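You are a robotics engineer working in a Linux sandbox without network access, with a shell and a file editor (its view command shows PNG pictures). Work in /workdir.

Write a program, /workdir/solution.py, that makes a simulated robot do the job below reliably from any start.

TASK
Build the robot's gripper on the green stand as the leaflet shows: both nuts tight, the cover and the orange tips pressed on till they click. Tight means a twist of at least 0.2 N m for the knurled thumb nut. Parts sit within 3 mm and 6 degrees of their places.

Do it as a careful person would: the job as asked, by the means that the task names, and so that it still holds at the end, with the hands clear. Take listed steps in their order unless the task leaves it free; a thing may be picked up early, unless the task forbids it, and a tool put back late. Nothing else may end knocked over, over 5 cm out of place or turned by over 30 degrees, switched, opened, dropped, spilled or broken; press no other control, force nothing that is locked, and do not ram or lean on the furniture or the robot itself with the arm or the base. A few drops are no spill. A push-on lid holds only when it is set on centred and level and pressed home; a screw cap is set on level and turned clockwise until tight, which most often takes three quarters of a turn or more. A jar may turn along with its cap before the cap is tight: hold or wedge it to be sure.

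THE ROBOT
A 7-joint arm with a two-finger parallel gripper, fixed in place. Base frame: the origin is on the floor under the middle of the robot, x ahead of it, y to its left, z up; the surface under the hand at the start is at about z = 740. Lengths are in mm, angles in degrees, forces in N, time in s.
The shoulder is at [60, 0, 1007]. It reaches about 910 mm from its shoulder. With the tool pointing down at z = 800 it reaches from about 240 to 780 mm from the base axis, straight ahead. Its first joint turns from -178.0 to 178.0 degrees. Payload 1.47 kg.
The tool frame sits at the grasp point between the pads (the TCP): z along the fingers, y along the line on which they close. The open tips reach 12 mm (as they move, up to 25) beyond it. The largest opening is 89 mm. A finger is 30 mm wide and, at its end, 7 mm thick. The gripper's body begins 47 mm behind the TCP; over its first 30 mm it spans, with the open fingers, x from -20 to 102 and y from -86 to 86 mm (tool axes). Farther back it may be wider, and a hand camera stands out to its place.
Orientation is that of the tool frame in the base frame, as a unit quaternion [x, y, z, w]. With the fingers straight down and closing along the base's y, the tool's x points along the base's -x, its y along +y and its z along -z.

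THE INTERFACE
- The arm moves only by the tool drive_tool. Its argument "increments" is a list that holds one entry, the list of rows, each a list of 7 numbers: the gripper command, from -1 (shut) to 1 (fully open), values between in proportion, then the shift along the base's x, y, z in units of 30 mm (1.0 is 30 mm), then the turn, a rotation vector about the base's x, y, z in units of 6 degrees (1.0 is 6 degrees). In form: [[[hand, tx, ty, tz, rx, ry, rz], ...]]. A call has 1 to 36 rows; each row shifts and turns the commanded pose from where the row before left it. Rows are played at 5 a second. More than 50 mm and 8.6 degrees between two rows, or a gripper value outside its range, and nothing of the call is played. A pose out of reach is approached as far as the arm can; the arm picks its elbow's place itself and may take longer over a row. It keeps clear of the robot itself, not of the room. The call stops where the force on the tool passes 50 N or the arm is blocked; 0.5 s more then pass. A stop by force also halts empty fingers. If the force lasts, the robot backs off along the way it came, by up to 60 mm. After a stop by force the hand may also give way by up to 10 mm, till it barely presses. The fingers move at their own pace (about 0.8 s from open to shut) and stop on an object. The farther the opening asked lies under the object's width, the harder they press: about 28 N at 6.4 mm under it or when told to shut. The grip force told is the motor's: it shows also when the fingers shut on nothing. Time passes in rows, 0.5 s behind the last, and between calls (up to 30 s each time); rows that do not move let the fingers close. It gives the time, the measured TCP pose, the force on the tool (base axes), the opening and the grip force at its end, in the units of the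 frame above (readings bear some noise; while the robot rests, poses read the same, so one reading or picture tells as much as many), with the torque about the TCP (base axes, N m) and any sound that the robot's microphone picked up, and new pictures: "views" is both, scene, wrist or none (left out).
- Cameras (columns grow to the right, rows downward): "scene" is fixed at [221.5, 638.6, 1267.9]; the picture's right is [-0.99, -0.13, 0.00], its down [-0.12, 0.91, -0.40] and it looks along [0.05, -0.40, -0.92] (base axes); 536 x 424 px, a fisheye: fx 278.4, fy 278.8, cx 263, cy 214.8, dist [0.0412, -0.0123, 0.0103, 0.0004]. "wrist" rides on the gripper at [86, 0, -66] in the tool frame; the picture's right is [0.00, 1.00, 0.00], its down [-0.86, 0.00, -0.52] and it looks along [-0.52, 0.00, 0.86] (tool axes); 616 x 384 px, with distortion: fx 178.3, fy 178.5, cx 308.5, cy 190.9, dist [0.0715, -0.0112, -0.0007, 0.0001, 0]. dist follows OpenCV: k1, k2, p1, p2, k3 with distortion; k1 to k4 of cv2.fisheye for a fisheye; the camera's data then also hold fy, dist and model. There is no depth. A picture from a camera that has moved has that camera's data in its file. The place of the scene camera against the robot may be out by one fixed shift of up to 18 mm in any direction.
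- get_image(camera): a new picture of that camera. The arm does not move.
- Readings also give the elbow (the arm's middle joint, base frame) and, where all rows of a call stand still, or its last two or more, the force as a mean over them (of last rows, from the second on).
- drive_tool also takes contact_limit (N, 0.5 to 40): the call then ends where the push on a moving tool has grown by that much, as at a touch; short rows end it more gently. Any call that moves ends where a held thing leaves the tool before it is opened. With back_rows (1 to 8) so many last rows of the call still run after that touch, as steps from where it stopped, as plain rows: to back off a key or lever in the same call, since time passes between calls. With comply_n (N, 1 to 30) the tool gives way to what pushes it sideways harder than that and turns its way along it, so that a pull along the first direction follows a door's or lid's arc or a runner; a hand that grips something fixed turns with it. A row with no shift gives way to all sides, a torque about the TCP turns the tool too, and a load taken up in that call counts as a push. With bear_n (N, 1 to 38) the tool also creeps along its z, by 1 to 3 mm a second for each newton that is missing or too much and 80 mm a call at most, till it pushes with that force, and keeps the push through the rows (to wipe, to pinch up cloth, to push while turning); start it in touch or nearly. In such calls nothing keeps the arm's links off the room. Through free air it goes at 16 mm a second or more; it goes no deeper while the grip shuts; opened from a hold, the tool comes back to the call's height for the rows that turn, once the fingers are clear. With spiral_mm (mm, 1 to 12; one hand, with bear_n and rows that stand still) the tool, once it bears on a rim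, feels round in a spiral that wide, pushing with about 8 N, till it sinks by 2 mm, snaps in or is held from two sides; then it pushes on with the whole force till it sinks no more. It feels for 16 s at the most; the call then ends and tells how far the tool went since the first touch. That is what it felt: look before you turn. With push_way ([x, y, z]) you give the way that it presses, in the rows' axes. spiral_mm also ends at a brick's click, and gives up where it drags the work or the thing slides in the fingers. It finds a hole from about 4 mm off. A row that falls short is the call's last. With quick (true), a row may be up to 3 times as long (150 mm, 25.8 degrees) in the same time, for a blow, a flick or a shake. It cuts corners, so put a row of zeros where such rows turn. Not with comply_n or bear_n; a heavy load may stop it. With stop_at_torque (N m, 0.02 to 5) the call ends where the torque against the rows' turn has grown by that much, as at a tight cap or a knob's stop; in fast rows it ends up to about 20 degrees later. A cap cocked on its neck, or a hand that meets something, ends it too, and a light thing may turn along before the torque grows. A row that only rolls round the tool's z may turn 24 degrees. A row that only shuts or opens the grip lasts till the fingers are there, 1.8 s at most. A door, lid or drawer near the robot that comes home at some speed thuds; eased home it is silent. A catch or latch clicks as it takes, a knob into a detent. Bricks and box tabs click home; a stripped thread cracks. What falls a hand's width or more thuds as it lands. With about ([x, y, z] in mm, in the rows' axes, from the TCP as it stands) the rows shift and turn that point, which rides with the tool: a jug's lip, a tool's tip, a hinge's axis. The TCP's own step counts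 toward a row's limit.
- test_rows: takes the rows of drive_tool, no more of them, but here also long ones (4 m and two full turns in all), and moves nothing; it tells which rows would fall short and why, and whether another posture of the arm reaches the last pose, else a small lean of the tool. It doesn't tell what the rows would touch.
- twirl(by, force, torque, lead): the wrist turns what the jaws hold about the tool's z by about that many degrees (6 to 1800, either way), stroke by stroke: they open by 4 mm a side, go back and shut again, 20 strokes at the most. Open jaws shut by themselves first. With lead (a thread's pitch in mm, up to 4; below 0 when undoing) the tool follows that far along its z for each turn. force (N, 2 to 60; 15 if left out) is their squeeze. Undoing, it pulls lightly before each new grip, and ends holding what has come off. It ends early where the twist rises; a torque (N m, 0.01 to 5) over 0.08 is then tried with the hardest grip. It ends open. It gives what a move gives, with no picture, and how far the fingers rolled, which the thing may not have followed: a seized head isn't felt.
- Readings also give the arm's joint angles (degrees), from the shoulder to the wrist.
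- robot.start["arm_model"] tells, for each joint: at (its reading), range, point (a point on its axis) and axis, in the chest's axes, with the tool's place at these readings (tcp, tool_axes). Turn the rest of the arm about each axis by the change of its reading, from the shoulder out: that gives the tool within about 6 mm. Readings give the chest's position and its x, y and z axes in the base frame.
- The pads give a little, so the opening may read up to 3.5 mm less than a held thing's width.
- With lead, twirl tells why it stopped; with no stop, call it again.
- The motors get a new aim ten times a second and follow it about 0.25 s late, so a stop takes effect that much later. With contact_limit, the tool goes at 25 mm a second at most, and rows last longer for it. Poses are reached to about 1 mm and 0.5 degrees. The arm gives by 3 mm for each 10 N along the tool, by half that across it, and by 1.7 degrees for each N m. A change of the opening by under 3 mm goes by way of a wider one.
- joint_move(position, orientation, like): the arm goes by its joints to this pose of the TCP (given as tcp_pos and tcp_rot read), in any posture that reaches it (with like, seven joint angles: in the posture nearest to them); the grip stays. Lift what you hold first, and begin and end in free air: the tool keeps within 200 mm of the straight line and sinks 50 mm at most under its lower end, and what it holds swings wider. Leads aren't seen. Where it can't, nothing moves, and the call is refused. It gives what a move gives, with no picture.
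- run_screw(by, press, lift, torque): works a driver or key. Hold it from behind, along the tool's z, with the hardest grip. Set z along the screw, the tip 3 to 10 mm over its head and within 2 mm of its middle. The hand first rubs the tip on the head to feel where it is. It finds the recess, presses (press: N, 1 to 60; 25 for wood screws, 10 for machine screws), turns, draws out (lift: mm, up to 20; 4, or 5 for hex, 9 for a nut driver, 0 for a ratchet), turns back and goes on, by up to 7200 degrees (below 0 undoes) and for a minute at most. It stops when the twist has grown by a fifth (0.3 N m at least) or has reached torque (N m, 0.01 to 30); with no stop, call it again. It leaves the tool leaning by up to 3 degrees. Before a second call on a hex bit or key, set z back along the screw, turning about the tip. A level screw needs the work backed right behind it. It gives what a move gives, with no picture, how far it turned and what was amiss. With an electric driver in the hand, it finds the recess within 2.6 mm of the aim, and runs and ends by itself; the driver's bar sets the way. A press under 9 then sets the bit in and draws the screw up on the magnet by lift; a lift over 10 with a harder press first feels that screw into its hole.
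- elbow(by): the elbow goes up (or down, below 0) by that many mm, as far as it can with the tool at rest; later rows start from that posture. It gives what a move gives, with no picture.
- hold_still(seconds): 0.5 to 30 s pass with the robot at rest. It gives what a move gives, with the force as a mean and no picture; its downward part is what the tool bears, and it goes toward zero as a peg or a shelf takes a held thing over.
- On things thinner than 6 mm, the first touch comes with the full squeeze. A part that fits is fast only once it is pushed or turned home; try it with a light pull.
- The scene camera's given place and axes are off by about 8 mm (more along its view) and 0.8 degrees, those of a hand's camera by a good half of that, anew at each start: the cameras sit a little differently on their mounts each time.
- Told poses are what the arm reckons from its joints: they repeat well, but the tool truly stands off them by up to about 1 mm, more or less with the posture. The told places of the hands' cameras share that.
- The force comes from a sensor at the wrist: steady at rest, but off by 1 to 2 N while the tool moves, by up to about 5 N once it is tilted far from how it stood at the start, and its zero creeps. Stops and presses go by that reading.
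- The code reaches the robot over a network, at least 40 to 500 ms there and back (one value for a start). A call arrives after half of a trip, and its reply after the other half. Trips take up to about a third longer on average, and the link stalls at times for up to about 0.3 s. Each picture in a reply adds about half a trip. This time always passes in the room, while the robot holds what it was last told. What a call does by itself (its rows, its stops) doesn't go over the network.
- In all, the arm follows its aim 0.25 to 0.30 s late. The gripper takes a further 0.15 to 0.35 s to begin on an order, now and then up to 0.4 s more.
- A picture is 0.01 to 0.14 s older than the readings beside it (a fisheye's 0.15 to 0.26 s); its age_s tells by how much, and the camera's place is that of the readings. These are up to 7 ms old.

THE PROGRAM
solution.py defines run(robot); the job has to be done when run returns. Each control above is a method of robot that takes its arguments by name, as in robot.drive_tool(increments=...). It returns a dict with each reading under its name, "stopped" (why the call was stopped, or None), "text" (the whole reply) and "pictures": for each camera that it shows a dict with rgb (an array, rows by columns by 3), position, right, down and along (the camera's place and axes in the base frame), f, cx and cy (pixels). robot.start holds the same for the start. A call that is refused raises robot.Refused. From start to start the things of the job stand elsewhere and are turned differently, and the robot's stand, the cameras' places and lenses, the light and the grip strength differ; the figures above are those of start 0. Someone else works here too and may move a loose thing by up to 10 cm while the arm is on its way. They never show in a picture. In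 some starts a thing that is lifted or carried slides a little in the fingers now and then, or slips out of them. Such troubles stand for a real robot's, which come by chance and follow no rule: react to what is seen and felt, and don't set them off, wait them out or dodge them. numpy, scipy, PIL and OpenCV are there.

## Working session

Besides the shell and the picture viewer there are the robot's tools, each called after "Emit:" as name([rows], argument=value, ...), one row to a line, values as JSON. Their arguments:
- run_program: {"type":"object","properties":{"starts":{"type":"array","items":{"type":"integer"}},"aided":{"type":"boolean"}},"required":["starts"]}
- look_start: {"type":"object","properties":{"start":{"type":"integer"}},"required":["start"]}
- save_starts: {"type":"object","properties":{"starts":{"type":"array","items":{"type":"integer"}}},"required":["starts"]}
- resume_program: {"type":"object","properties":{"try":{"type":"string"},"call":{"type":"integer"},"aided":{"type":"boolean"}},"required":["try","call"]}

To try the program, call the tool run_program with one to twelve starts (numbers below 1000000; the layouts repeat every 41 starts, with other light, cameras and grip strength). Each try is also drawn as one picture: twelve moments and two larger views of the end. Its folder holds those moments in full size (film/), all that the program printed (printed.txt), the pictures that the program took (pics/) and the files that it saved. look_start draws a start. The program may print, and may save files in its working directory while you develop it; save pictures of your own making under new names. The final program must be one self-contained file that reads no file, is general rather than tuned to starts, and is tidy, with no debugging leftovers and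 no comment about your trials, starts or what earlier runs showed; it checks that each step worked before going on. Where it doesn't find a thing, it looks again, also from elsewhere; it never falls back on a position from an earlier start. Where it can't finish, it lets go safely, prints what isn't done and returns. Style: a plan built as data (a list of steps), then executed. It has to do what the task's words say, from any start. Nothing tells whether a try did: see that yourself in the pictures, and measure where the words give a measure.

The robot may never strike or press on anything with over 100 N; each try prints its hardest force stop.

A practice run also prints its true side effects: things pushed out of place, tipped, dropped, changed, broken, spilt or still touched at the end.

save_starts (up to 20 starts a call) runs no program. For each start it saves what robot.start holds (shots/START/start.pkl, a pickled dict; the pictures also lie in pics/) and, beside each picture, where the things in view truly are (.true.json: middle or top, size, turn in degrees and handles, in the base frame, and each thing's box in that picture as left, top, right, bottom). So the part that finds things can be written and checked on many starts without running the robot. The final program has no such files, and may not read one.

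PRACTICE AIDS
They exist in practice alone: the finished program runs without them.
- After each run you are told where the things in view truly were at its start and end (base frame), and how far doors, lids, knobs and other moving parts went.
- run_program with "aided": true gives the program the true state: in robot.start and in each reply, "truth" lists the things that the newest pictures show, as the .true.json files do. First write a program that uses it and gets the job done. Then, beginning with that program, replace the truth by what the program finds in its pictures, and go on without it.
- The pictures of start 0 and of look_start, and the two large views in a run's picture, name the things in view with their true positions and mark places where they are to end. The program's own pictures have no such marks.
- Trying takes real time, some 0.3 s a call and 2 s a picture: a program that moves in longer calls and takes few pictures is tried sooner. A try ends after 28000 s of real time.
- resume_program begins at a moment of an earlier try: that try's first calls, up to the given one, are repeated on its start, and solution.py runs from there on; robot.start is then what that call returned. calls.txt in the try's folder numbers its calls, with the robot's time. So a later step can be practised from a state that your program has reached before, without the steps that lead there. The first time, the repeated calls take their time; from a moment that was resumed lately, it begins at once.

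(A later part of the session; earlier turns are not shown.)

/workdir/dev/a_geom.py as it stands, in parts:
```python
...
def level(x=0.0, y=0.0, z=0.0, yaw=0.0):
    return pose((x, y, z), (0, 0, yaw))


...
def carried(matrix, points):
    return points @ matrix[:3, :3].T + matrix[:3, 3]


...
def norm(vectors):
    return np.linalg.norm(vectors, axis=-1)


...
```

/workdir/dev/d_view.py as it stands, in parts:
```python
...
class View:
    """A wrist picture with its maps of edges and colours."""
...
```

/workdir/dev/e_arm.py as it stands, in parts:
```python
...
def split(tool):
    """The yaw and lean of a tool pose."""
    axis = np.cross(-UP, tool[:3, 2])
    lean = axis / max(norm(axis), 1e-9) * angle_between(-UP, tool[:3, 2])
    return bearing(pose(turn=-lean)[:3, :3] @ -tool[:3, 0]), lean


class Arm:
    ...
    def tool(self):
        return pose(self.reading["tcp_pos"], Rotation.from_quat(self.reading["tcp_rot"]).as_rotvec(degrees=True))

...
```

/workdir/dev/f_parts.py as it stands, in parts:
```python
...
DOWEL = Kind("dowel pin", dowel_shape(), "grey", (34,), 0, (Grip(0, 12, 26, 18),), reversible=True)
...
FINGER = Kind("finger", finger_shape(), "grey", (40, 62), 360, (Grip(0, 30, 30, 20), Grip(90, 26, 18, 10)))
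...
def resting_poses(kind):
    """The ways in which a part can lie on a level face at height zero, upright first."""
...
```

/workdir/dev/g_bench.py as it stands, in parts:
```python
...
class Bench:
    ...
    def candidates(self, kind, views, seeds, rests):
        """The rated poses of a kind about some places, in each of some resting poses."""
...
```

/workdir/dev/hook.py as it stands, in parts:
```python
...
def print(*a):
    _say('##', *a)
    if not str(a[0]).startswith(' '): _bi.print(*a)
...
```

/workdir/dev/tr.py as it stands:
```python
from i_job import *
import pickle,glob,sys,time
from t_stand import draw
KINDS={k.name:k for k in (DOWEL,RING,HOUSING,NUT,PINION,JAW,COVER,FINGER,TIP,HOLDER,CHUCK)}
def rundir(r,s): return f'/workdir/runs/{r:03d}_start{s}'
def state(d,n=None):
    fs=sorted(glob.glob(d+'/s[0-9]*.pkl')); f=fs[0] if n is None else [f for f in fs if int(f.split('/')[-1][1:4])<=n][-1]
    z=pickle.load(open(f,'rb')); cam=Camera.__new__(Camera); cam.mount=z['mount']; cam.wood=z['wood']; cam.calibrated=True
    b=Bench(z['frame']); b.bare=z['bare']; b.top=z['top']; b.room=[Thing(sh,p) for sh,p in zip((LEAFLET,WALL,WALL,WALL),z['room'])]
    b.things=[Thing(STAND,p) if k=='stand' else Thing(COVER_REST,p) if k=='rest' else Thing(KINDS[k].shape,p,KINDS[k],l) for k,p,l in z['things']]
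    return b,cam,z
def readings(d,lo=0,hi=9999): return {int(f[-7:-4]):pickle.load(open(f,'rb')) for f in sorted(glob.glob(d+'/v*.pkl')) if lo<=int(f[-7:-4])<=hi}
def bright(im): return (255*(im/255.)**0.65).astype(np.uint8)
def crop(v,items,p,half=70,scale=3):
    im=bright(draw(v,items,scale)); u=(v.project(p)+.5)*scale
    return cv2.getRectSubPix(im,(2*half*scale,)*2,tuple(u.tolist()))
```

View /workdir/runs/017_start1/film.png

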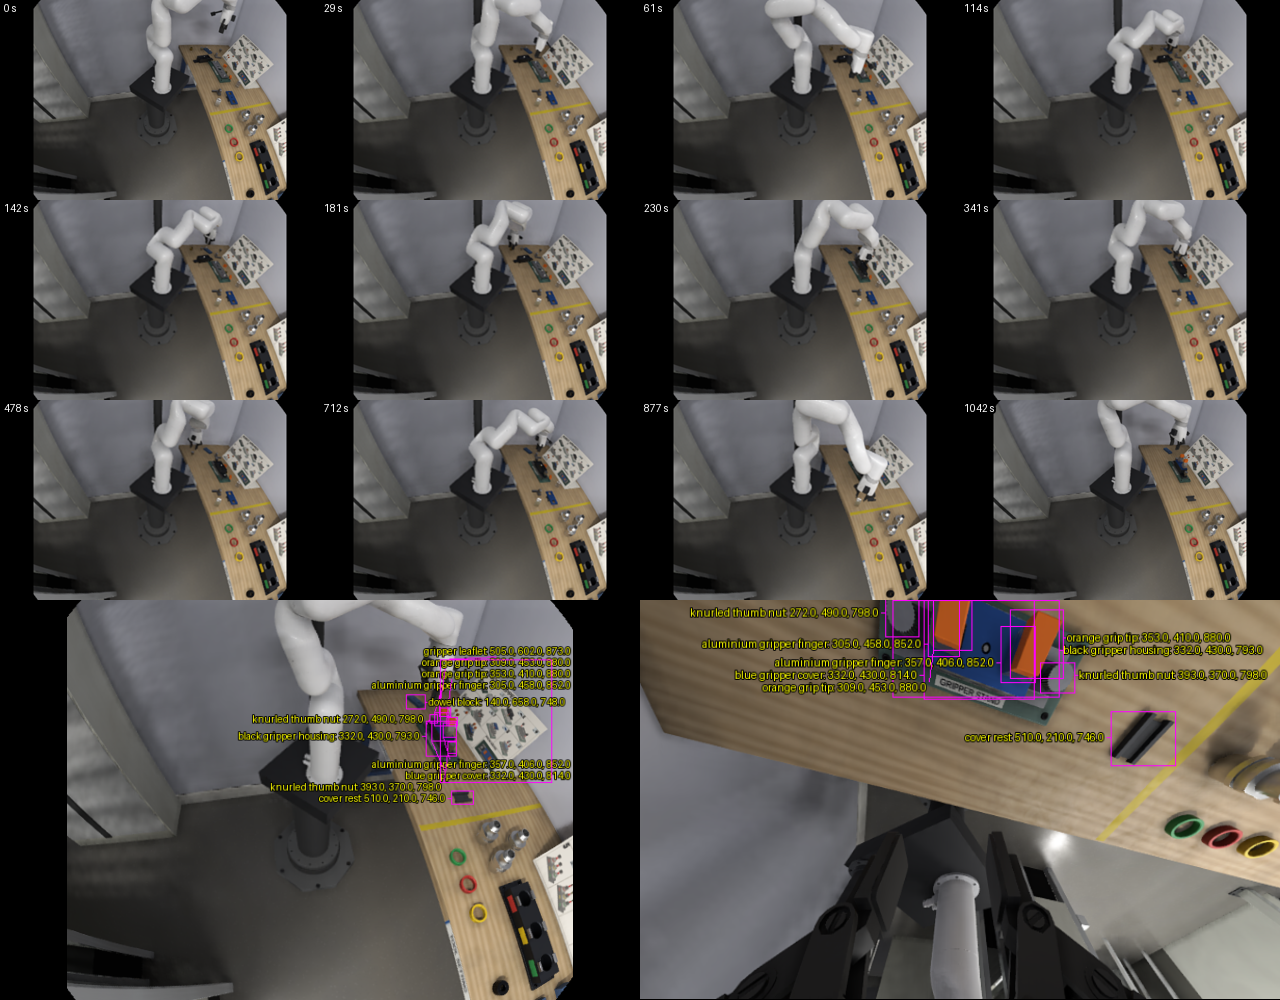

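```bash
cd /workdir; sed 's/np.float64//g' runs/017_start14/log.txt | awk '/## grasp dowel/{c++} c>=1' | cut -c1-210 | head -100
```

```text
## grasp dowel pin [-274.6, -145.3, 5.0] y169.9 t0.0 direct True tilt 0 w12 h0.0 p0.0 q0.0
38 104.9 drive 23  [-274.7, -144.8, 97.3] y125.0 t0.1 F [0.1, 0.0, 0.0] w 25.5 j7 19.1 
39 105.9 drive 2 {'views': 'wrist'} [-274.0, -144.5, 97.8] y125.0 t0.1 F [-0.1, 0.1, -0.2] w 25.5 j7 19.1 
## relocate dowel pin 0.36 [0.1, 0.1, 0.0] TRUTH d[0.4, 0.2, 0.0] yaw-0.0 tilt0
40 106.7 drive 1  [-275.3, -145.8, 97.7] y125.0 t0.1 F [0.0, -0.1, 0.0] w 25.5 j7 19.3 
41 107.5 drive 1  [-274.0, -144.2, 97.9] y125.0 t0.1 F [0.0, 0.1, 0.2] w 25.5 j7 19.1 
42 108.2 drive 1  [-275.2, -145.7, 97.7] y125.0 t0.1 F [0.1, -0.1, 0.1] w 25.5 j7 19.3 
43 109.0 drive 1  [-274.2, -144.2, 97.7] y125.0 t0.1 F [-0.1, 0.0, -0.1] w 25.5 j7 19.1 
44 109.8 drive 1  [-275.6, -145.6, 97.7] y125.0 t0.1 F [0.1, -0.1, -0.3] w 25.5 j7 19.3 
45 110.6 drive 1  [-274.1, -145.6, 97.5] y125.0 t0.1 F [0.1, -0.2, 0.1] w 25.5 j7 19.2 
46 113.2 drive 10 {'contact_limit': 4.0} [-273.8, -145.6, 49.4] y125.0 t0.1 F [0.0, 0.0, -0.1] w 25.5 j7 22.2 
47 114.1 drive 2 {'views': 'wrist'} [-273.8, -145.4, 49.8] y125.0 t0.1 F [0.1, 0.0, 0.0] w 25.5 j7 22.2 
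## relocate dowel pin 0.37 [0.4, 0.1, 0.0] TRUTH d[0.2, -0.1, 0.0] yaw-0.0 tilt0
48 114.9 drive 1  [-274.8, -144.4, 47.5] y125.0 t0.1 F [-0.1, 0.2, 0.0] w 25.5 j7 22.4 
49 115.7 drive 1  [-273.9, -145.2, 49.0] y125.0 t0.0 F [0.0, 0.0, 0.0] w 25.5 j7 22.3 
50 116.5 drive 1  [-275.0, -144.4, 47.6] y125.0 t0.1 F [0.0, 0.1, 0.0] w 25.5 j7 22.4 
51 117.3 drive 1  [-274.0, -145.4, 47.8] y125.0 t0.1 F [-0.1, 0.0, -0.1] w 25.5 j7 22.4 
52 118.0 drive 1  [-273.7, -144.4, 47.7] y125.0 t0.1 F [0.0, 0.2, 0.0] w 25.5 j7 22.3 
53 118.8 drive 1  [-275.2, -145.5, 47.8] y125.0 t0.1 F [0.1, 0.2, 0.1] w 25.5 j7 22.5 
54 120.2 drive 1  [-275.2, -145.6, 47.9] y125.0 t0.1 F [-0.1, -0.2, 0.0] w 12.2 j7 22.5 
55 121.2 drive 2  [-275.2, -145.6, 47.9] y125.0 t0.1 F [-0.2, -0.2, 0.1] w 12.2 j7 22.5 
56 122.3 drive 3  [-275.0, -145.5, 57.7] y125.0 t0.1 F [0.3, -0.1, -0.5] w 12.2 j7 21.8 
57 126.0 drive 15  [-35.9, 0.8, 77.0] y105.0 t0.3 F [-0.2, 0.5, 0.2] w 11.8 j7 6.8 
58 126.9 drive 2 {'views': 'wrist'} [-35.8, 0.8, 77.1] y105.0 t0.3 F [0.4, 0.5, 0.0] w 11.8 j7 6.9 
## hand dowel pin TRUTH d[1.5, -5.3, -10.2] yaw-0.0 tilt18 tool x [-0.3, 1.0, 0.0]
##   in hand [ 0.45 32.83] [ 0.72 32.9 ] [ 1.6 -0.  -0.1] [ 0.   2.1 -0. ]
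59 127.9 drive 1  [-35.8, 0.5, 77.2] y105.0 t0.4 F [1.3, 1.8, -0.2] w 11.8 j7 6.9 
60 128.7 drive 1  [-35.7, 0.2, 77.1] y105.0 t0.3 F [1.2, 1.5, 1.7] w 11.8 j7 6.9 
61 129.4 drive 1  [-35.4, -1.2, 76.6] y105.0 t0.3 F [1.3, 1.9, 0.7] w 11.8 j7 6.9 
62 130.2 drive 1  [-35.4, -1.2, 76.5] y105.0 t0.3 F [-0.8, -1.1, 1.1] w 11.8 j7 6.8 
63 131.0 drive 1  [-35.5, -0.1, 77.2] y105.1 t0.3 F [-1.8, -2.1, 1.6] w 11.8 j7 6.7 
## gap 18.3 [0.1, -0.1]
64 132.0 drive 9 {'contact_limit': 4.0} [-35.6, 0.3, 77.2] y105.1 t0.3 F [-0.2, -0.1, 0.0] w 11.8 j7 6.8 stopped in row 2: the force on the tool changed by as much as was asked; the commanded pose now lies on t
## gap 18.3 [0.0, 0.2]
65 133.6 drive 5 {'bear_n': 8} [-36.0, 0.5, 76.1] y105.1 t0.2 F [-1.6, -3.0, 7.7] w 11.8 j7 6.8 
## gap 17.2 [-0.2, 0.4]
66 150.3 drive 5 {'bear_n': 8, 'spiral_mm': 4} [-38.8, 5.4, 69.3] y105.1 t0.7 F [3.8, -2.5, 6.8] w 12.2 j7 7.5 the tool went since the first touch: [1.5, 5.7, -6.8]
## gap 10.4 [-3.0, 6.0]
## gap 10.4 [-3.0, 6.0]
67 151.5 drive 3  [-38.8, 4.6, 71.2] y105.2 t0.9 F [7.1, 2.5, -9.1] w 12.2 j7 7.2 
## Setback: the dowel pin did not go in.
68 154.8 drive 13  [192.0, 61.6, 58.5] y75.2 t0.3 F [0.1, -0.1, 0.0] w 12.2 j7 10.3 
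69 155.8 drive 2 {'views': 'wrist'} [192.0, 61.8, 57.6] y75.4 t0.4 F [-0.1, 0.0, -0.5] w 12.2 j7 10.2 
## hand dowel pin TRUTH d[-0.9, -7.5, -7.7] yaw0.0 tilt8 tool x [0.3, 1.0, -0.0]
##   in hand [ 0.26 33.88] [ 0.44 34.74] [-1.3  0.   3.5] [-0.   4.4 -0. ]
70 156.6 drive 1  [196.3, 63.7, 52.8] y74.8 t0.3 F [-0.4, 0.2, -0.6] w 12.2 j7 10.3 
## gap 9.9 [0.2, 0.0]
71 157.7 drive 6 {'contact_limit': 3.0} [196.2, 64.5, 51.0] y74.9 t0.3 F [-0.4, -0.1, 0.5] w 12.2 j7 10.3 stopped in row 3: the force on the tool changed by as much as was asked; the commanded pose now lies on 
72 158.5 drive 1  [196.2, 64.5, 51.0] y74.9 t0.2 F [-0.2, -0.3, 0.1] w 12.2 j7 10.3 
73 159.7 drive 1  [196.2, 64.5, 51.0] y74.9 t0.2 F [-0.2, -0.1, 0.1] w 21.7 j7 10.3 
74 161.5 drive 6  [195.7, 63.7, 97.2] y74.8 t0.3 F [-0.2, -0.2, -0.1] w 22.0 j7 9.6 
## grasp dowel pin [196.0, 64.0, 0.0] y-105.0 t0.0 direct True tilt 0 w12 h0.0 p0.0 q0.0
75 162.9 drive 3  [195.8, 64.2, 97.3] y74.8 t0.4 F [-0.3, -0.1, -0.1] w 25.8 j7 9.7 
76 163.8 drive 2 {'views': 'wrist'} [195.8, 64.2, 97.4] y74.8 t0.2 F [-0.2, 0.0, -0.1] w 25.8 j7 9.7 
## relocate dowel pin 0.32 [0.1, -1.9, 0.0] TRUTH d[-0.6, -4.3, 0.0] yaw-0.0 tilt0
77 164.7 drive 1  [197.9, 63.2, 97.8] y74.8 t0.2 F [0.1, 0.1, 0.0] w 25.8 j7 9.5 
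78 165.4 drive 1  [196.6, 62.9, 96.6] y74.8 t0.2 F [-0.3, 0.1, 0.0] w 25.8 j7 9.6 
79 166.2 drive 1  [198.0, 63.0, 97.8] y74.8 t0.2 F [-0.1, 0.0, -0.1] w 25.8 j7 9.5 
80 167.0 drive 1  [197.9, 63.0, 97.6] y74.8 t0.2 F [-0.3, -0.1, -0.1] w 25.8 j7 9.5 
81 167.7 drive 1  [196.9, 61.8, 97.5] y74.8 t0.2 F [-0.1, -0.1, 0.0] w 25.8 j7 9.5 
82 168.5 drive 1  [196.8, 62.8, 96.6] y74.8 t0.2 F [-0.1, -0.1, -0.2] w 25.8 j7 9.6 
83 171.3 drive 11 {'contact_limit': 4.0} [197.6, 63.5, 45.2] y74.8 t0.2 F [-0.1, -0.1, 0.1] w 25.8 j7 10.2 
84 172.3 drive 2 {'views': 'wrist'} [197.5, 63.4, 45.4] y74.8 t0.2 F [-0.1, -0.1, 0.1] w 25.8 j7 10.2 
## relocate dowel pin 0.27 [0.2, -1.6, 0.0] TRUTH d[-1.8, -3.3, 0.0] yaw-0.0 tilt0
## Setback: the dowel pin is not where it was.
85 175.0 drive 10  [173.8, -41.0, 90.9] y77.7 t27.4 F [0.4, 0.1, 1.6] w 7.6 j7 15.8 
86 176.0 drive 2 {'views': 'wrist'} [174.0, -40.6, 91.1] y77.7 t27.4 F [0.3, 0.2, 1.7] w 7.6 j7 15.7 
87 178.0 drive 7  [242.9, 43.4, 89.6] y72.7 t31.2 F [0.4, 0.1, 1.9] w 7.6 j7 16.7 
88 179.0 drive 2 {'views': 'wrist'} [242.6, 43.1, 89.5] y72.7 t31.2 F [0.3, -0.2, 1.7] w 7.6 j7 16.7 
89 181.0 drive 6  [147.9, 63.8, 88.6] y82.0 t31.2 F [0.4, 0.3, 1.8] w 7.6 j7 18.0 
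90 181.9 drive 2 {'views': 'wrist'} [148.1, 63.8, 88.9] y82.0 t31.3 F [0.4, 0.1, 1.9] w 7.6 j7 18.0 
## adopt dowel pin 0 0.00 [-274.0, -144.4, 5.0] y169.9 t0.0 | 0.00 [-321.3, -136.0, 5.0] y169.9 t0.0
## adopt dowel pin 1 0.49 [197.1, 60.1, 0.0] y45.0 t0.0 | 0.32 [303.2, -32.0, 5.9] y-86.5 t90.0 | 0.23 [187.6, 154.1, 5.9] y-179.1 t90.0
## grasp dowel pin [197.1, 60.1, 0.0] y45.0 t0.0 direct True tilt 0 w12 h0.0 p0.0 q0.0
91 184.6 drive 8  [195.9, 59.9, 97.1] y75.1 t0.3 F [-0.1, -0.1, 0.1] w 25.5 j7 9.0 
92 185.5 drive 2 {'views': 'wrist'} [195.9, 59.7, 97.2] y75.1 t0.3 F [0.0, 0.1, 0.1] w 25.5 j7 9.0 
## relocate dowel pin 0.36 [-0.6, -0.0, 0.0] TRUTH d[0.1, -1.2, 0.0] yaw0.0 tilt0
93 186.3 drive 1  [197.3, 60.1, 97.1] y75.1 t0.3 F [-0.2, 0.0, 0.0] w 25.5 j7 8.9 
94 187.1 drive 1  [196.0, 59.9, 97.2] y75.1 t0.3 F [-0.1, 0.0, 0.1] w 25.5 j7 9.0 
95 187.9 drive 1  [197.1, 58.9, 97.3] y75.1 t0.2 F [-0.2, 0.2, -0.1] w 25.5 j7 8.8 
96 188.8 drive 1  [196.9, 59.9, 97.2] y75.1 t0.3 F [-0.1, -0.2, 0.1] w 25.5 j7 8.9 
97 191.6 drive 11 {'contact_limit': 4.0} [196.4, 60.4, 44.0] y75.1 t0.2 F [-0.4, 0.0, -0.3] w 25.5 j7 9.7 
98 192.6 drive 2 {'views': 'wrist'} [196.2, 60.3, 43.9] y75.1 t0.3 F [-0.1, -0.1, 0.1] w 25.5 j7 9.7 
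## relocate dowel pin 0.32 [0.2, -0.8, 0.0] TRUTH d[-0.6, -0.8, 0.0] yaw0.0 tilt0
99 193.4 drive 1  [197.4, 59.1, 42.9] y75.1 t0.3 F [-0.2, -0.1, 0.0] w 25.5 j7 9.6 
100 194.8 drive 1  [197.4, 59.1, 43.0] y75.1 t0.2 F [-0.1, -0.1, 0.2] w 12.2 j7 9.6 
101 195.8 drive 2  [197.4, 59.1, 43.0] y75.1 t0.2 F [-0.1, -0.2, 0.3] w 12.2 j7 9.6 
102 196.9 drive 3  [197.2, 58.7, 53.2] y75.1 t0.2 F [-0.3, -0.1, -0.7] w 12.2 j7 9.4 
103 199.9 drive 12  [-35.2, 0.6, 77.1] y104.8 t0.2 F [-0.3, 0.2, -0.1] w 12.2 j7 6.5 
104 200.9 drive 2 {'views': 'wrist'} [-35.0, 0.6, 77.2] y104.8 t0.2 F [-0.3, 0.1, -0.2] w 12.2 j7 6.5 
## hand dowel pin TRUTH d[0.6, -0.7, -0.2] yaw-0.0 tilt1 tool x [-0.3, 1.0, -0.0]
##   in hand [ 0.34 43.57] [ 0.65 44.44] [0.3 0.  1.5] [-0.  2. -0.]
105 201.7 drive 1  [-36.1, -0.4, 77.0] y104.8 t0.2 F [-0.2, 0.1, -0.2] w 12.2 j7 6.6 
106 202.5 drive 1  [-35.2, 0.7, 77.0] y104.8 t0.2 F [-0.1, 0.0, -0.3] w 12.2 j7 6.5 
107 203.3 drive 1  [-36.3, -0.3, 76.9] y104.8 t0.2 F [0.0, 0.0, -0.2] w 12.2 j7 6.6 
108 204.1 drive 1  [-35.0, 0.8, 76.8] y104.8 t0.2 F [-0.3, 0.1, -0.3] w 12.2 j7 6.5 
109 204.8 drive 1  [-36.4, -0.5, 76.9] y104.8 t0.2 F [-0.1, 0.0, -0.3] w 12.2 j7 6.6 
110 205.6 drive 1  [-35.2, 0.7, 76.6] y104.8 t0.2 F [0.0, 0.0, -0.3] w 12.2 j7 6.5 
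## gap 17.6 [0.6, 0.6]
111 208.2 drive 9 {'contact_limit': 4.0} [-36.2, -0.1, 59.0] y104.8 t0.2 F [-1.4, 0.1, 0.3] w 12.2 j7 7.3 stopped in row 9: the force on the tool changed by as much as was asked; the commanded pose now lies on 
```

```bash
cd /workdir; for s in 14 27 34; do echo == $s; grep -A1 "## hand" runs/017_start$s/log.txt | grep -v "^--" | paste - - | sed 's/## hand //; s/TRUTH//; s/##   in hand//' | python -c "
import sys,re
for l in sys.stdin:
    a,b=l.rstrip().split('\t'); n=[float(x) for x in re.findall(r'-?\d+\.?\d*(?:e[+-]\d+)?',b)]
    print(a,'| %.2f %.2f'%(n[0],n[2]),n[4],n[6],n[8])
"; done; grep -B12 -A14 "slipped" runs/017_start14/log.txt | cut -c1-220
```

```text
== 14
dowel pin  d[1.5, -5.3, -10.2] yaw-0.0 tilt18 tool x [-0.3, 1.0, 0.0] | 0.45 0.72 1.6 -0.1 2.1
dowel pin  d[-0.9, -7.5, -7.7] yaw0.0 tilt8 tool x [0.3, 1.0, -0.0] | 0.26 0.44 -1.3 3.5 4.4
dowel pin  d[0.6, -0.7, -0.2] yaw-0.0 tilt1 tool x [-0.3, 1.0, -0.0] | 0.34 0.65 0.3 1.5 2.0
dowel pin  d[0.8, -0.7, 0.3] yaw-0.0 tilt0 tool x [-0.0, 1.0, -0.0] | 0.50 0.58 1.3 -1.0 0.1
centring ring  d[1.4, -1.3, -0.2] yaw0.0 tilt1 tool x [-0.9, 0.5, -0.0] | 0.26 0.63 -4.5 5.0 4.8
housing  d[1.2, 0.1, 0.8] yaw0.0 tilt1 tool x [-1.0, 0.0, -0.0] | 0.30 0.38 0.2 -0.4 0.4
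thumb nut  d[0.7, -0.4, 0.0] yaw0.0 tilt1 tool x [-1.0, 0.3, -0.0] | 0.32 0.52 0.4 -2.6 -1.7
thumb nut  d[0.0, -0.7, 0.6] yaw0.0 tilt1 tool x [0.2, 0.9, 0.3] | 0.58 0.68 -1.7 1.6 -0.8
thumb nut  d[0.4, -0.6, -0.4] yaw-0.0 tilt1 tool x [1.0, 0.3, -0.0] | 0.67 0.74 1.0 -1.5 -0.7
pinion  d[0.2, -1.3, -0.2] yaw0.0 tilt0 tool x [-0.0, 0.8, 0.6] | 0.33 0.55 7.2 -10.0 -7.2
jaw  d[-0.5, 0.2, 0.3] yaw-0.1 tilt0 tool x [1.0, 0.0, -0.0] | 0.50 0.57 -0.4 0.1 0.2
jaw  d[1.4, 0.4, -0.5] yaw0.0 tilt0 tool x [-1.0, 0.0, 0.0] | 0.28 0.48 1.1 -4.3 -4.1
cover  d[0.9, -0.5, 0.1] yaw-0.1 tilt0 tool x [-1.0, -0.0, 0.0] | 0.45 0.64 -2.1 2.2 -1.3
== 27
dowel pin  d[-0.9, -0.2, 0.3] yaw-0.0 tilt1 tool x [-0.3, 1.0, 0.2] | 0.66 0.84 -0.1 1.6 2.1
dowel pin  d[0.3, 0.2, 0.5] yaw-0.0 tilt1 tool x [0.0, 1.0, 0.2] | 0.62 0.80 -0.2 1.5 2.2
centring ring  d[-0.4, 0.1, 0.3] yaw0.0 tilt0 tool x [-0.9, 0.5, -0.0] | 0.41 0.66 -2.1 2.8 4.7
housing  d[-0.8, -0.2, 0.8] yaw-0.2 tilt0 tool x [-1.0, -0.0, -0.0] | 0.56 0.58 0.1 0.1 -0.1
thumb nut  d[-0.1, -0.1, 0.5] yaw-0.0 tilt0 tool x [-1.0, 0.3, -0.0] | 0.49 0.70 0.2 -1.5 -0.8
thumb nut  d[-0.1, 0.1, 0.3] yaw0.0 tilt0 tool x [-0.3, 1.0, 0.2] | 0.76 0.82 -0.7 0.0 -0.6
thumb nut  d[-0.1, 0.6, -0.0] yaw-0.0 tilt1 tool x [-1.0, 0.3, 0.0] | 0.48 0.69 -1.1 -0.7 -2.3
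pinion  d[-0.0, -0.7, -0.5] yaw-0.0 tilt0 tool x [0.0, 1.0, -0.0] | 0.42 0.59 3.1 -3.5 -4.0
jaw  d[-0.7, -0.3, 0.2] yaw0.0 tilt0 tool x [1.0, 0.0, -0.0] | 0.58 0.69 -0.1 -0.6 -0.2
jaw  d[-0.2, 0.4, -0.9] yaw0.2 tilt0 tool x [-1.0, 0.0, 0.0] | 0.50 0.53 1.1 -2.8 -2.3
cover  d[-0.7, -0.3, 0.1] yaw-0.2 tilt1 tool x [-1.0, -0.0, -0.0] | 0.66 0.81 -0.6 0.4 -0.3
finger  d[-0.1, -0.2, 0.4] yaw-0.0 tilt0 tool x [-0.9, -0.0, 0.4] | 0.20 0.61 0.6 -2.7 -1.1
finger  d[-0.3, 0.1, -0.7] yaw0.2 tilt0 tool x [0.0, 1.0, 0.2] | 0.60 0.69 0.1 0.8 1.8
orange tip  d[-1.0, -0.7, -0.3] yaw0.1 tilt0 tool x [-0.0, 1.0, 0.0] | 0.54 0.97 -3.0 2.7 0.4
orange tip  d[-1.1, -0.0, -0.0] yaw0.2 tilt0 tool x [-1.0, 0.0, 0.0] | 0.54 0.81 -3.8 4.2 1.1
== 34
dowel pin  d[-0.8, 0.3, 0.4] yaw-0.0 tilt0 tool x [-0.3, 1.0, -0.0] | 0.21 0.81 4.3 -3.4 -0.8
dowel pin  d[-0.3, -0.2, -0.9] yaw-0.0 tilt1 tool x [-0.0, 1.0, -0.0] | 0.06 0.89 3.3 -1.5 -0.1
centring ring  d[-0.9, -0.3, 0.2] yaw-0.0 tilt0 tool x [-1.0, 0.3, -0.2] | 0.45 0.56 -0.0 1.5 2.3
housing  d[-0.6, 0.1, 0.2] yaw-0.0 tilt0 tool x [-1.0, -0.0, 0.0] | 0.25 0.41 0.4 0.3 0.1
thumb nut  d[-0.7, -0.2, -0.3] yaw-0.0 tilt0 tool x [-1.0, 0.3, -0.0] | 0.56 0.64 0.5 -1.3 -0.6
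thumb nut  d[-0.6, 0.3, -0.5] yaw0.0 tilt1 tool x [1.0, 0.3, 0.0] | 0.74 0.81 1.8 -1.8 0.2
pinion  d[-0.3, -1.1, -0.2] yaw0.0 tilt0 tool x [-0.0, 1.0, 0.0] | 0.51 0.59 -0.5 -0.3 -3.5
jaw  d[-0.3, -0.6, -0.4] yaw0.0 tilt1 tool x [1.0, 0.0, -0.0] | 0.58 0.58 -0.3 -0.4 -0.9
jaw  d[-0.8, 0.0, 0.1] yaw0.0 tilt0 tool x [-1.0, -0.0, 0.0] | 0.32 0.48 1.8 -1.9 -1.0
cover  d[0.3, -0.6, -4.9] yaw0.2 tilt0 tool x [-1.0, 0.0, 0.0] | 0.14 0.48 -1.5 3.6 -3.6
445 981.8 drive 1  [98.9, -72.5, 97.3] y85.3 t0.5 F [0.2, 0.6, 0.2] w 43.7 j7 -11.8 
446 982.6 drive 1  [99.9, -71.5, 97.5] y85.2 t0.5 F [0.2, 0.6, -0.1] w 43.7 j7 -12.0 
447 983.4 drive 1  [98.7, -72.2, 97.3] y85.2 t0.5 F [0.1, 0.5, 0.1] w 43.7 j7 -11.8 
448 986.2 drive 11 {'contact_limit': 4.0} [98.9, -72.7, 46.9] y85.2 t0.5 F [0.3, 0.5, 0.3] w 43.7 j7 -17.4 
449 987.2 drive 2 {'views': 'wrist'} [98.9, -72.6, 47.0] y85.2 t0.5 F [0.1, 0.6, 0.1] w 43.7 j7 -17.4 
## relocate finger 0.55 [0.7, 0.1, 0.0] TRUTH d[-0.5, -1.4, 0.0] yaw-3.3 tilt0
450 988.0 drive 1  [99.7, -71.2, 44.4] y86.2 t0.3 F [0.5, 0.7, 0.5] w 43.7 j7 -19.4 
451 988.8 drive 1  [99.7, -72.0, 44.6] y86.2 t0.3 F [0.3, 0.6, 0.2] w 43.7 j7 -19.4 
452 989.9 drive 1  [99.6, -72.0, 44.7] y86.2 t0.3 F [-0.1, 0.8, 0.3] w 30.0 j7 -19.4 
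453 990.9 drive 2  [99.6, -72.0, 44.7] y86.2 t0.3 F [0.0, 1.1, 0.3] w 30.0 j7 -19.4 
454 992.1 drive 3  [99.6, -72.8, 54.2] y86.2 t0.3 F [0.2, 0.6, -0.9] w 30.0 j7 -18.3 
455 994.1 drive 18  [84.5, -64.5, 126.4] y78.6 t0.5 F [0.4, 2.1, 2.2] w 0.0 j7 -2.4 stopped in row 7: the held thing left the tool; the commanded pose is now the measured one
## Setback: the finger slipped out of the fingers.
456 996.7 drive 8  [79.4, -206.1, 116.0] y86.8 t3.9 F [0.2, 0.7, 0.5] w 8.0 j7 18.5 
457 997.7 drive 2 {'views': 'wrist'} [79.5, -205.9, 116.0] y86.8 t3.8 F [0.3, 0.8, 0.5] w 8.0 j7 18.4 
458 999.7 drive 7  [129.5, -95.3, 99.3] y81.8 t19.5 F [0.5, 0.8, 1.2] w 8.0 j7 -3.9 
459 1000.7 drive 2 {'views': 'wrist'} [129.3, -95.6, 99.1] y81.7 t19.5 F [0.5, 0.6, 1.1] w 8.0 j7 -3.8 
460 1002.5 drive 6  [36.8, -89.7, 99.5] y92.8 t19.5 F [0.4, 0.7, 1.4] w 8.0 j7 -4.8 
461 1003.5 drive 2 {'views': 'wrist'} [37.1, -89.8, 99.6] y92.7 t19.6 F [0.5, 0.9, 1.3] w 8.0 j7 -4.8 
## adopt finger 1 0.55 [216.7, -172.4, -0.0] y95.6 t0.0 | 0.54 [10.5, 38.8, -0.0] y-90.2 t0.0 | 0.54 [84.8, -82.0, 22.2] y-97.2 t66.7
## grasp finger [84.8, -82.0, 22.2] y-97.2 t66.7 None
## Stopped: the hand cannot get at the finger. Not done: finger, finger, orange tip, orange tip.
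462 1015.5 drive 14  [-0.0, -120.7, 260.0] y98.5 t0.3 F [0.5, 0.8, -0.1] w 8.0 j7 7.3 
cpu 63.921061713
```

```bash
cd /workdir; grep -B5 -A11 "slipped" runs/017_start34/log.txt | cut -c1-240; tail -8 runs/017_start34/log.txt | cut -c1-240
```

```text
230 689.4 drive 1  [113.1, -198.6, 50.0] y116.7 t10.0 F [0.8, -0.4, -0.3] w 33.7 j7 -24.3 
231 690.8 drive 1  [113.2, -198.6, 50.0] y116.5 t9.9 F [0.6, -0.6, 0.0] w 20.0 j7 -24.5 
232 691.8 drive 2  [113.2, -198.6, 50.0] y116.6 t9.9 F [0.7, -0.7, 0.1] w 20.0 j7 -24.5 
233 693.0 drive 3  [112.1, -199.0, 59.4] y116.7 t10.0 F [0.5, -0.2, -2.4] w 20.0 j7 -24.6 
234 695.4 drive 22  [65.6, -133.2, 107.5] y79.6 t5.6 F [0.9, -0.1, 1.5] w 0.0 j7 10.5 stopped in row 9: the held thing left the tool; the commanded pose is now the measured one
## Setback: the jaw slipped out of the fingers.
235 697.1 drive 5  [69.7, -151.1, 122.7] y89.6 t0.3 F [0.6, -0.3, 0.2] w 7.9 j7 0.7 
236 698.1 drive 2 {'views': 'wrist'} [69.8, -151.0, 122.7] y89.6 t0.4 F [0.8, -0.3, 0.1] w 7.9 j7 0.7 
237 699.5 drive 4  [111.3, -153.2, 123.9] y81.8 t0.3 F [0.5, -0.6, -0.2] w 7.9 j7 1.6 
238 700.6 drive 2 {'views': 'wrist'} [111.2, -153.3, 123.8] y81.8 t0.3 F [0.6, -0.4, 0.0] w 7.9 j7 1.6 
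239 702.4 drive 6  [27.5, -153.1, 124.6] y98.4 t0.4 F [0.6, -0.2, -0.1] w 7.9 j7 -1.3 
240 703.5 drive 2 {'views': 'wrist'} [27.5, -153.1, 124.5] y98.4 t0.4 F [0.4, -0.5, -0.1] w 7.9 j7 -1.3 
## adopt jaw 1 0.64 [96.4, -180.4, 0.0] y106.7 t0.0 | 0.37 [50.8, -49.8, 13.7] y-89.7 t82.1 | 0.35 [9.9, -259.8, 0.0] y-179.0 t0.0
## grasp jaw [96.4, -180.4, 0.0] y106.7 t0.0 direct True tilt 0 w20 h0.0 p0.1 q0.4
241 722.6 drive 6  [96.0, -180.9, 96.7] y106.6 t0.4 F [0.2, -0.4, 0.2] w 34.1 j7 -18.6 
242 723.6 drive 2 {'views': 'wrist'} [95.9, -180.8, 96.9] y106.6 t0.5 F [0.4, -0.4, 0.3] w 34.1 j7 -18.5 
## relocate jaw 0.68 [0.0, -0.3, 0.0] TRUTH d[-0.3, -0.6, 0.2] yaw-0.2 tilt0
--
322 826.3 drive 1  [0.5, -0.3, 125.9] y179.9 t0.2 F [0.1, -0.2, -0.9] w 56.1 j7 -80.8 
323 827.1 drive 1  [-0.2, 0.5, 125.3] y179.9 t0.2 F [0.5, -0.2, -1.1] w 56.1 j7 -80.7 
324 827.9 drive 1  [0.6, -0.2, 126.3] y179.9 t0.2 F [0.6, -0.4, -1.2] w 56.1 j7 -80.8 
## gap 34.2 [0.5, -0.2]
325 830.4 drive 15 {'contact_limit': 4.0} [0.3, -0.5, 105.6] y179.9 t0.2 F [0.4, -0.5, -0.7] w 16.1 j7 -80.5 stopped in row 10: the held thing left the tool; the commanded pose is now the measured one
## Setback: the cover slipped out of the fingers.
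326 834.3 drive 16  [23.2, -143.6, 124.0] y99.2 t0.3 F [0.7, -0.4, 0.0] w 7.9 j7 -5.2 
327 835.3 drive 2 {'views': 'wrist'} [23.1, -143.4, 124.0] y99.2 t0.3 F [0.5, -0.4, 0.1] w 7.9 j7 -5.2 
328 837.2 drive 6  [-14.1, -77.1, 108.6] y105.4 t11.3 F [0.3, -0.8, 0.5] w 7.9 j7 -8.8 
329 838.2 drive 2 {'views': 'wrist'} [-13.9, -77.2, 108.8] y105.4 t11.3 F [0.3, -0.6, 0.4] w 7.9 j7 -8.8 
## adopt cover 0 
330 840.3 drive 7  [25.4, -153.5, 163.9] y99.1 t0.2 F [0.5, -0.6, -0.2] w 7.9 j7 -5.6 
331 841.4 drive 2 {'views': 'wrist'} [24.8, -153.4, 163.5] y99.1 t0.0 F [0.3, -0.3, -0.2] w 7.9 j7 -5.6 
332 843.4 drive 7  [132.4, -105.8, 160.9] y78.9 t2.2 F [0.5, -0.2, -0.1] w 7.9 j7 -1.1 
333 844.5 drive 2 {'views': 'wrist'} [132.1, -105.8, 161.0] y79.0 t2.2 F [0.3, -0.4, -0.2] w 7.9 j7 -1.0 
334 847.3 drive 11  [67.8, 87.6, 131.8] y89.9 t27.2 F [0.1, -0.7, 0.8] w 7.9 j7 2.0 
335 848.4 drive 2 {'views': 'wrist'} [68.0, 87.4, 132.1] y89.8 t27.2 F [0.2, -0.7, 0.7] w 7.9 j7 2.0 
356 887.1 drive 11  [369.0, 27.3, 138.8] y56.7 t31.0 F [0.4, -1.5, 0.7] w 7.9 j7 -6.9 
357 888.1 drive 2 {'views': 'wrist'} [368.9, 27.0, 139.1] y56.7 t31.0 F [0.8, -1.2, 0.5] w 7.9 j7 -7.0 
358 890.6 drive 9  [202.0, 2.0, 148.7] y72.6 t19.0 F [0.3, -1.1, 0.3] w 7.9 j7 1.3 
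359 891.6 drive 2 {'views': 'wrist'} [202.4, 2.0, 148.6] y72.6 t19.0 F [0.5, -1.0, 0.3] w 7.9 j7 1.3 
## adopt cover 0 
## Stopped: the cover is not to be found. Not done: cover, finger, finger, orange tip, orange tip.
360 895.2 drive 13  [-0.7, -120.2, 260.6] y102.8 t0.4 F [0.8, -0.4, -0.4] w 7.9 j7 -4.0 
cpu 51.886103619
```

```bash
cd /workdir/dev; cat > t_show.py <<'EOF'
from tr import *
np.set_printoptions(suppress=True)
KEYS = {'dowel pin': 'dowel pin', 'centring ring': 'centring ring', 'housing': 'housing', 'thumb nut': 'thumb nut', 'pinion': 'pinion', 'jaw': 'jaw', 'cover': 'gripper cover', 'finger': 'gripper finger', 'orange tip': 'grip tip'}
def true_pose(kind,r,near):
    t=min([t for t in r['truth'] if KEYS[kind.name] in t['name']],key=lambda t:norm(np.array(t['centre'])-near))
    return level(*t['centre'],t['yaw'])@level(*-kind.shape.middle),t
if __name__=='__main__':
    ims=[]
    for r_,s,n in ((17,14,39),(17,14,47),(17,14,98),(17,14,104),(17,14,58),(17,14,69)):
        d=rundir(r_,s); b,cam,z=state(d,n); r=readings(d,n,n)[n]; v=View(r,cam); w,t=true_pose(DOWEL,r,v.tool[:3,3]); c=np.array(t['centre'])
        ims.append(np.vstack([crop(v,[],c,26,4),crop(v,[(DOWEL.shape,w)],c,26,4)]))
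    print(t)
    cv2.imwrite('../tmp/a.png',np.hstack(ims))
EOF
python t_show.py
```

```text
{'name': 'steel dowel pin', 'centre': [577.0, 334.0, 764.0], 'size': [12.0, 12.0, 34.0], 'yaw': -22.0, 'tilt': 8, 'foot_top_z': [746.0, 782.0]}
```

View /workdir/tmp/a.png

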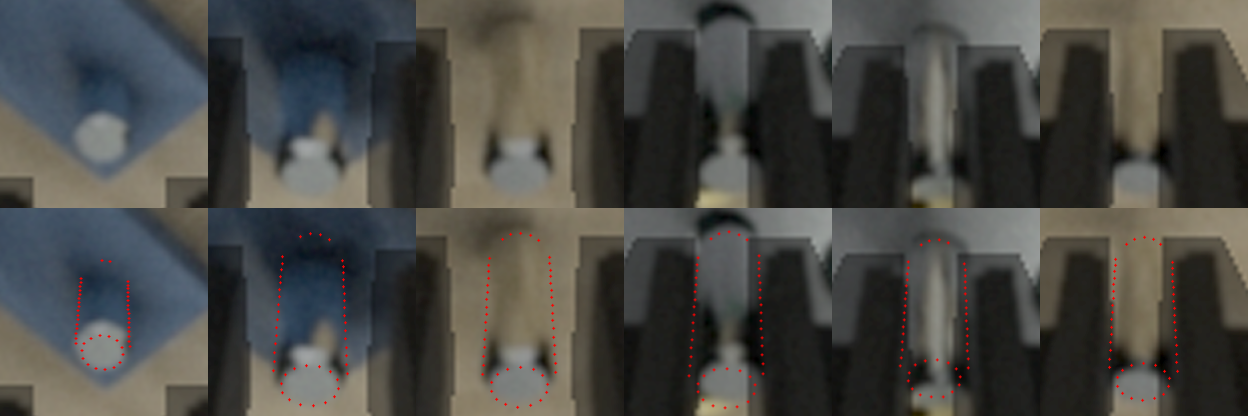

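```bash
cd /workdir/dev; python - <<'EOF'
from tr import *
from t_show import *
for k in KINDS.values():
    print(k.name,[(r[2,:3].round(2).tolist(),round(float(carried(r,k.shape.middle)[2]),1)) for r in resting_poses(k)])
d=rundir(17,14); b,cam,z=state(d,461); R=readings(d,457,461); V=[View(r,cam) for r in R.values()]
print([t for t in R[461]['truth'] if 'finger' in t['name']])
sc=b.candidates(FINGER,V,[carried(b.frame,np.array([85,-82,0]))],resting_poses(FINGER)); print([round(s,2) for s,w in sc]); w=max(sc,key=lambda p:p[0])[1]; c=carried(w,FINGER.shape.middle); print(c)
cv2.imwrite('../tmp/a.png',np.hstack([crop(v,[(FINGER.shape,w)],c,60,3) for v in V]))
EOF
```

```text
dowel pin [([0.0, 0.0, 1.0], 17.0), ([-1.0, 0.0, 0.0], 5.9)]
centring ring [([0.0, 0.0, 1.0], 14.0), ([-1.0, 0.0, 0.0], 13.7)]
housing [([0.0, 0.0, 1.0], 23.0), ([-0.0, -0.24, -0.97], 23.3), ([-0.0, -1.0, 0.0], 28.0)]
thumb nut [([0.0, 0.0, 1.0], 18.0), ([-1.0, 0.0, 0.0], 12.5), ([-0.0, 0.0, -1.0], 18.0)]
pinion [([0.0, 0.0, 1.0], 6.5), ([-1.0, 0.0, 0.0], 9.3)]
jaw [([0.0, 0.0, 1.0], 21.8), ([-0.6, -0.72, -0.36], 7.9), ([0.99, 0.0, -0.14], 29.5), ([-0.0, 0.93, -0.36], 16.7), ([-0.57, 0.0, -0.82], 10.6), ([-0.0, 0.0, -1.0], 21.7), ([-0.0, -0.93, -0.36], 16.7)]
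cover [([0.0, 0.0, 1.0], 4.0), ([-0.0, 1.0, 0.0], 28.0), ([1.0, 0.0, 0.0], 57.0)]
finger [([0.0, 0.0, 1.0], 31.0), ([1.0, 0.0, 0.0], 13.0), ([-0.0, 1.0, 0.0], 15.0), ([0.92, 0.0, -0.4], 10.0), ([-1.0, 0.0, 0.0], 13.0), ([-0.0, -1.0, 0.0], 15.0)]
orange tip [([0.0, 0.0, 1.0], 11.0), ([-0.0, 1.0, 0.0], 15.0), ([1.0, 0.0, 0.0], 9.0), ([-0.0, 0.0, -1.0], 11.0)]
dowel block [([0.0, 0.0, 1.0], 8.5), ([-0.0, 1.0, 0.0], 20.0), ([1.0, 0.0, 0.0], 45.0), ([-0.0, 0.0, -1.0], 8.5)]
collet chuck [([0.0, 0.0, 1.0], 49.0), ([-1.0, 0.0, 0.0], 31.7), ([-0.0, 0.0, -1.0], 49.0)]
[{'name': 'aluminium gripper finger', 'centre': [383.0, 295.0, 750.0], 'size': [26.0, 30.0, 62.0], 'yaw': -143.0, 'tilt': 113, 'foot_top_z': [726.0, 774.0]}, {'name': 'aluminium gripper finger', 'centre': [434.0, 155.0, 771.0], 'size': [26.0, 30.0, 62.0], 'yaw': 52.0, 'tilt': 0, 'foot_top_z': [740.0, 802.0]}]
[np.float64(0.14), np.float64(0.35), np.float64(0.24), np.float64(0.53), np.float64(0.36), np.float64(0.24)]
[383.06206036 295.41741852 749.95906638]
```

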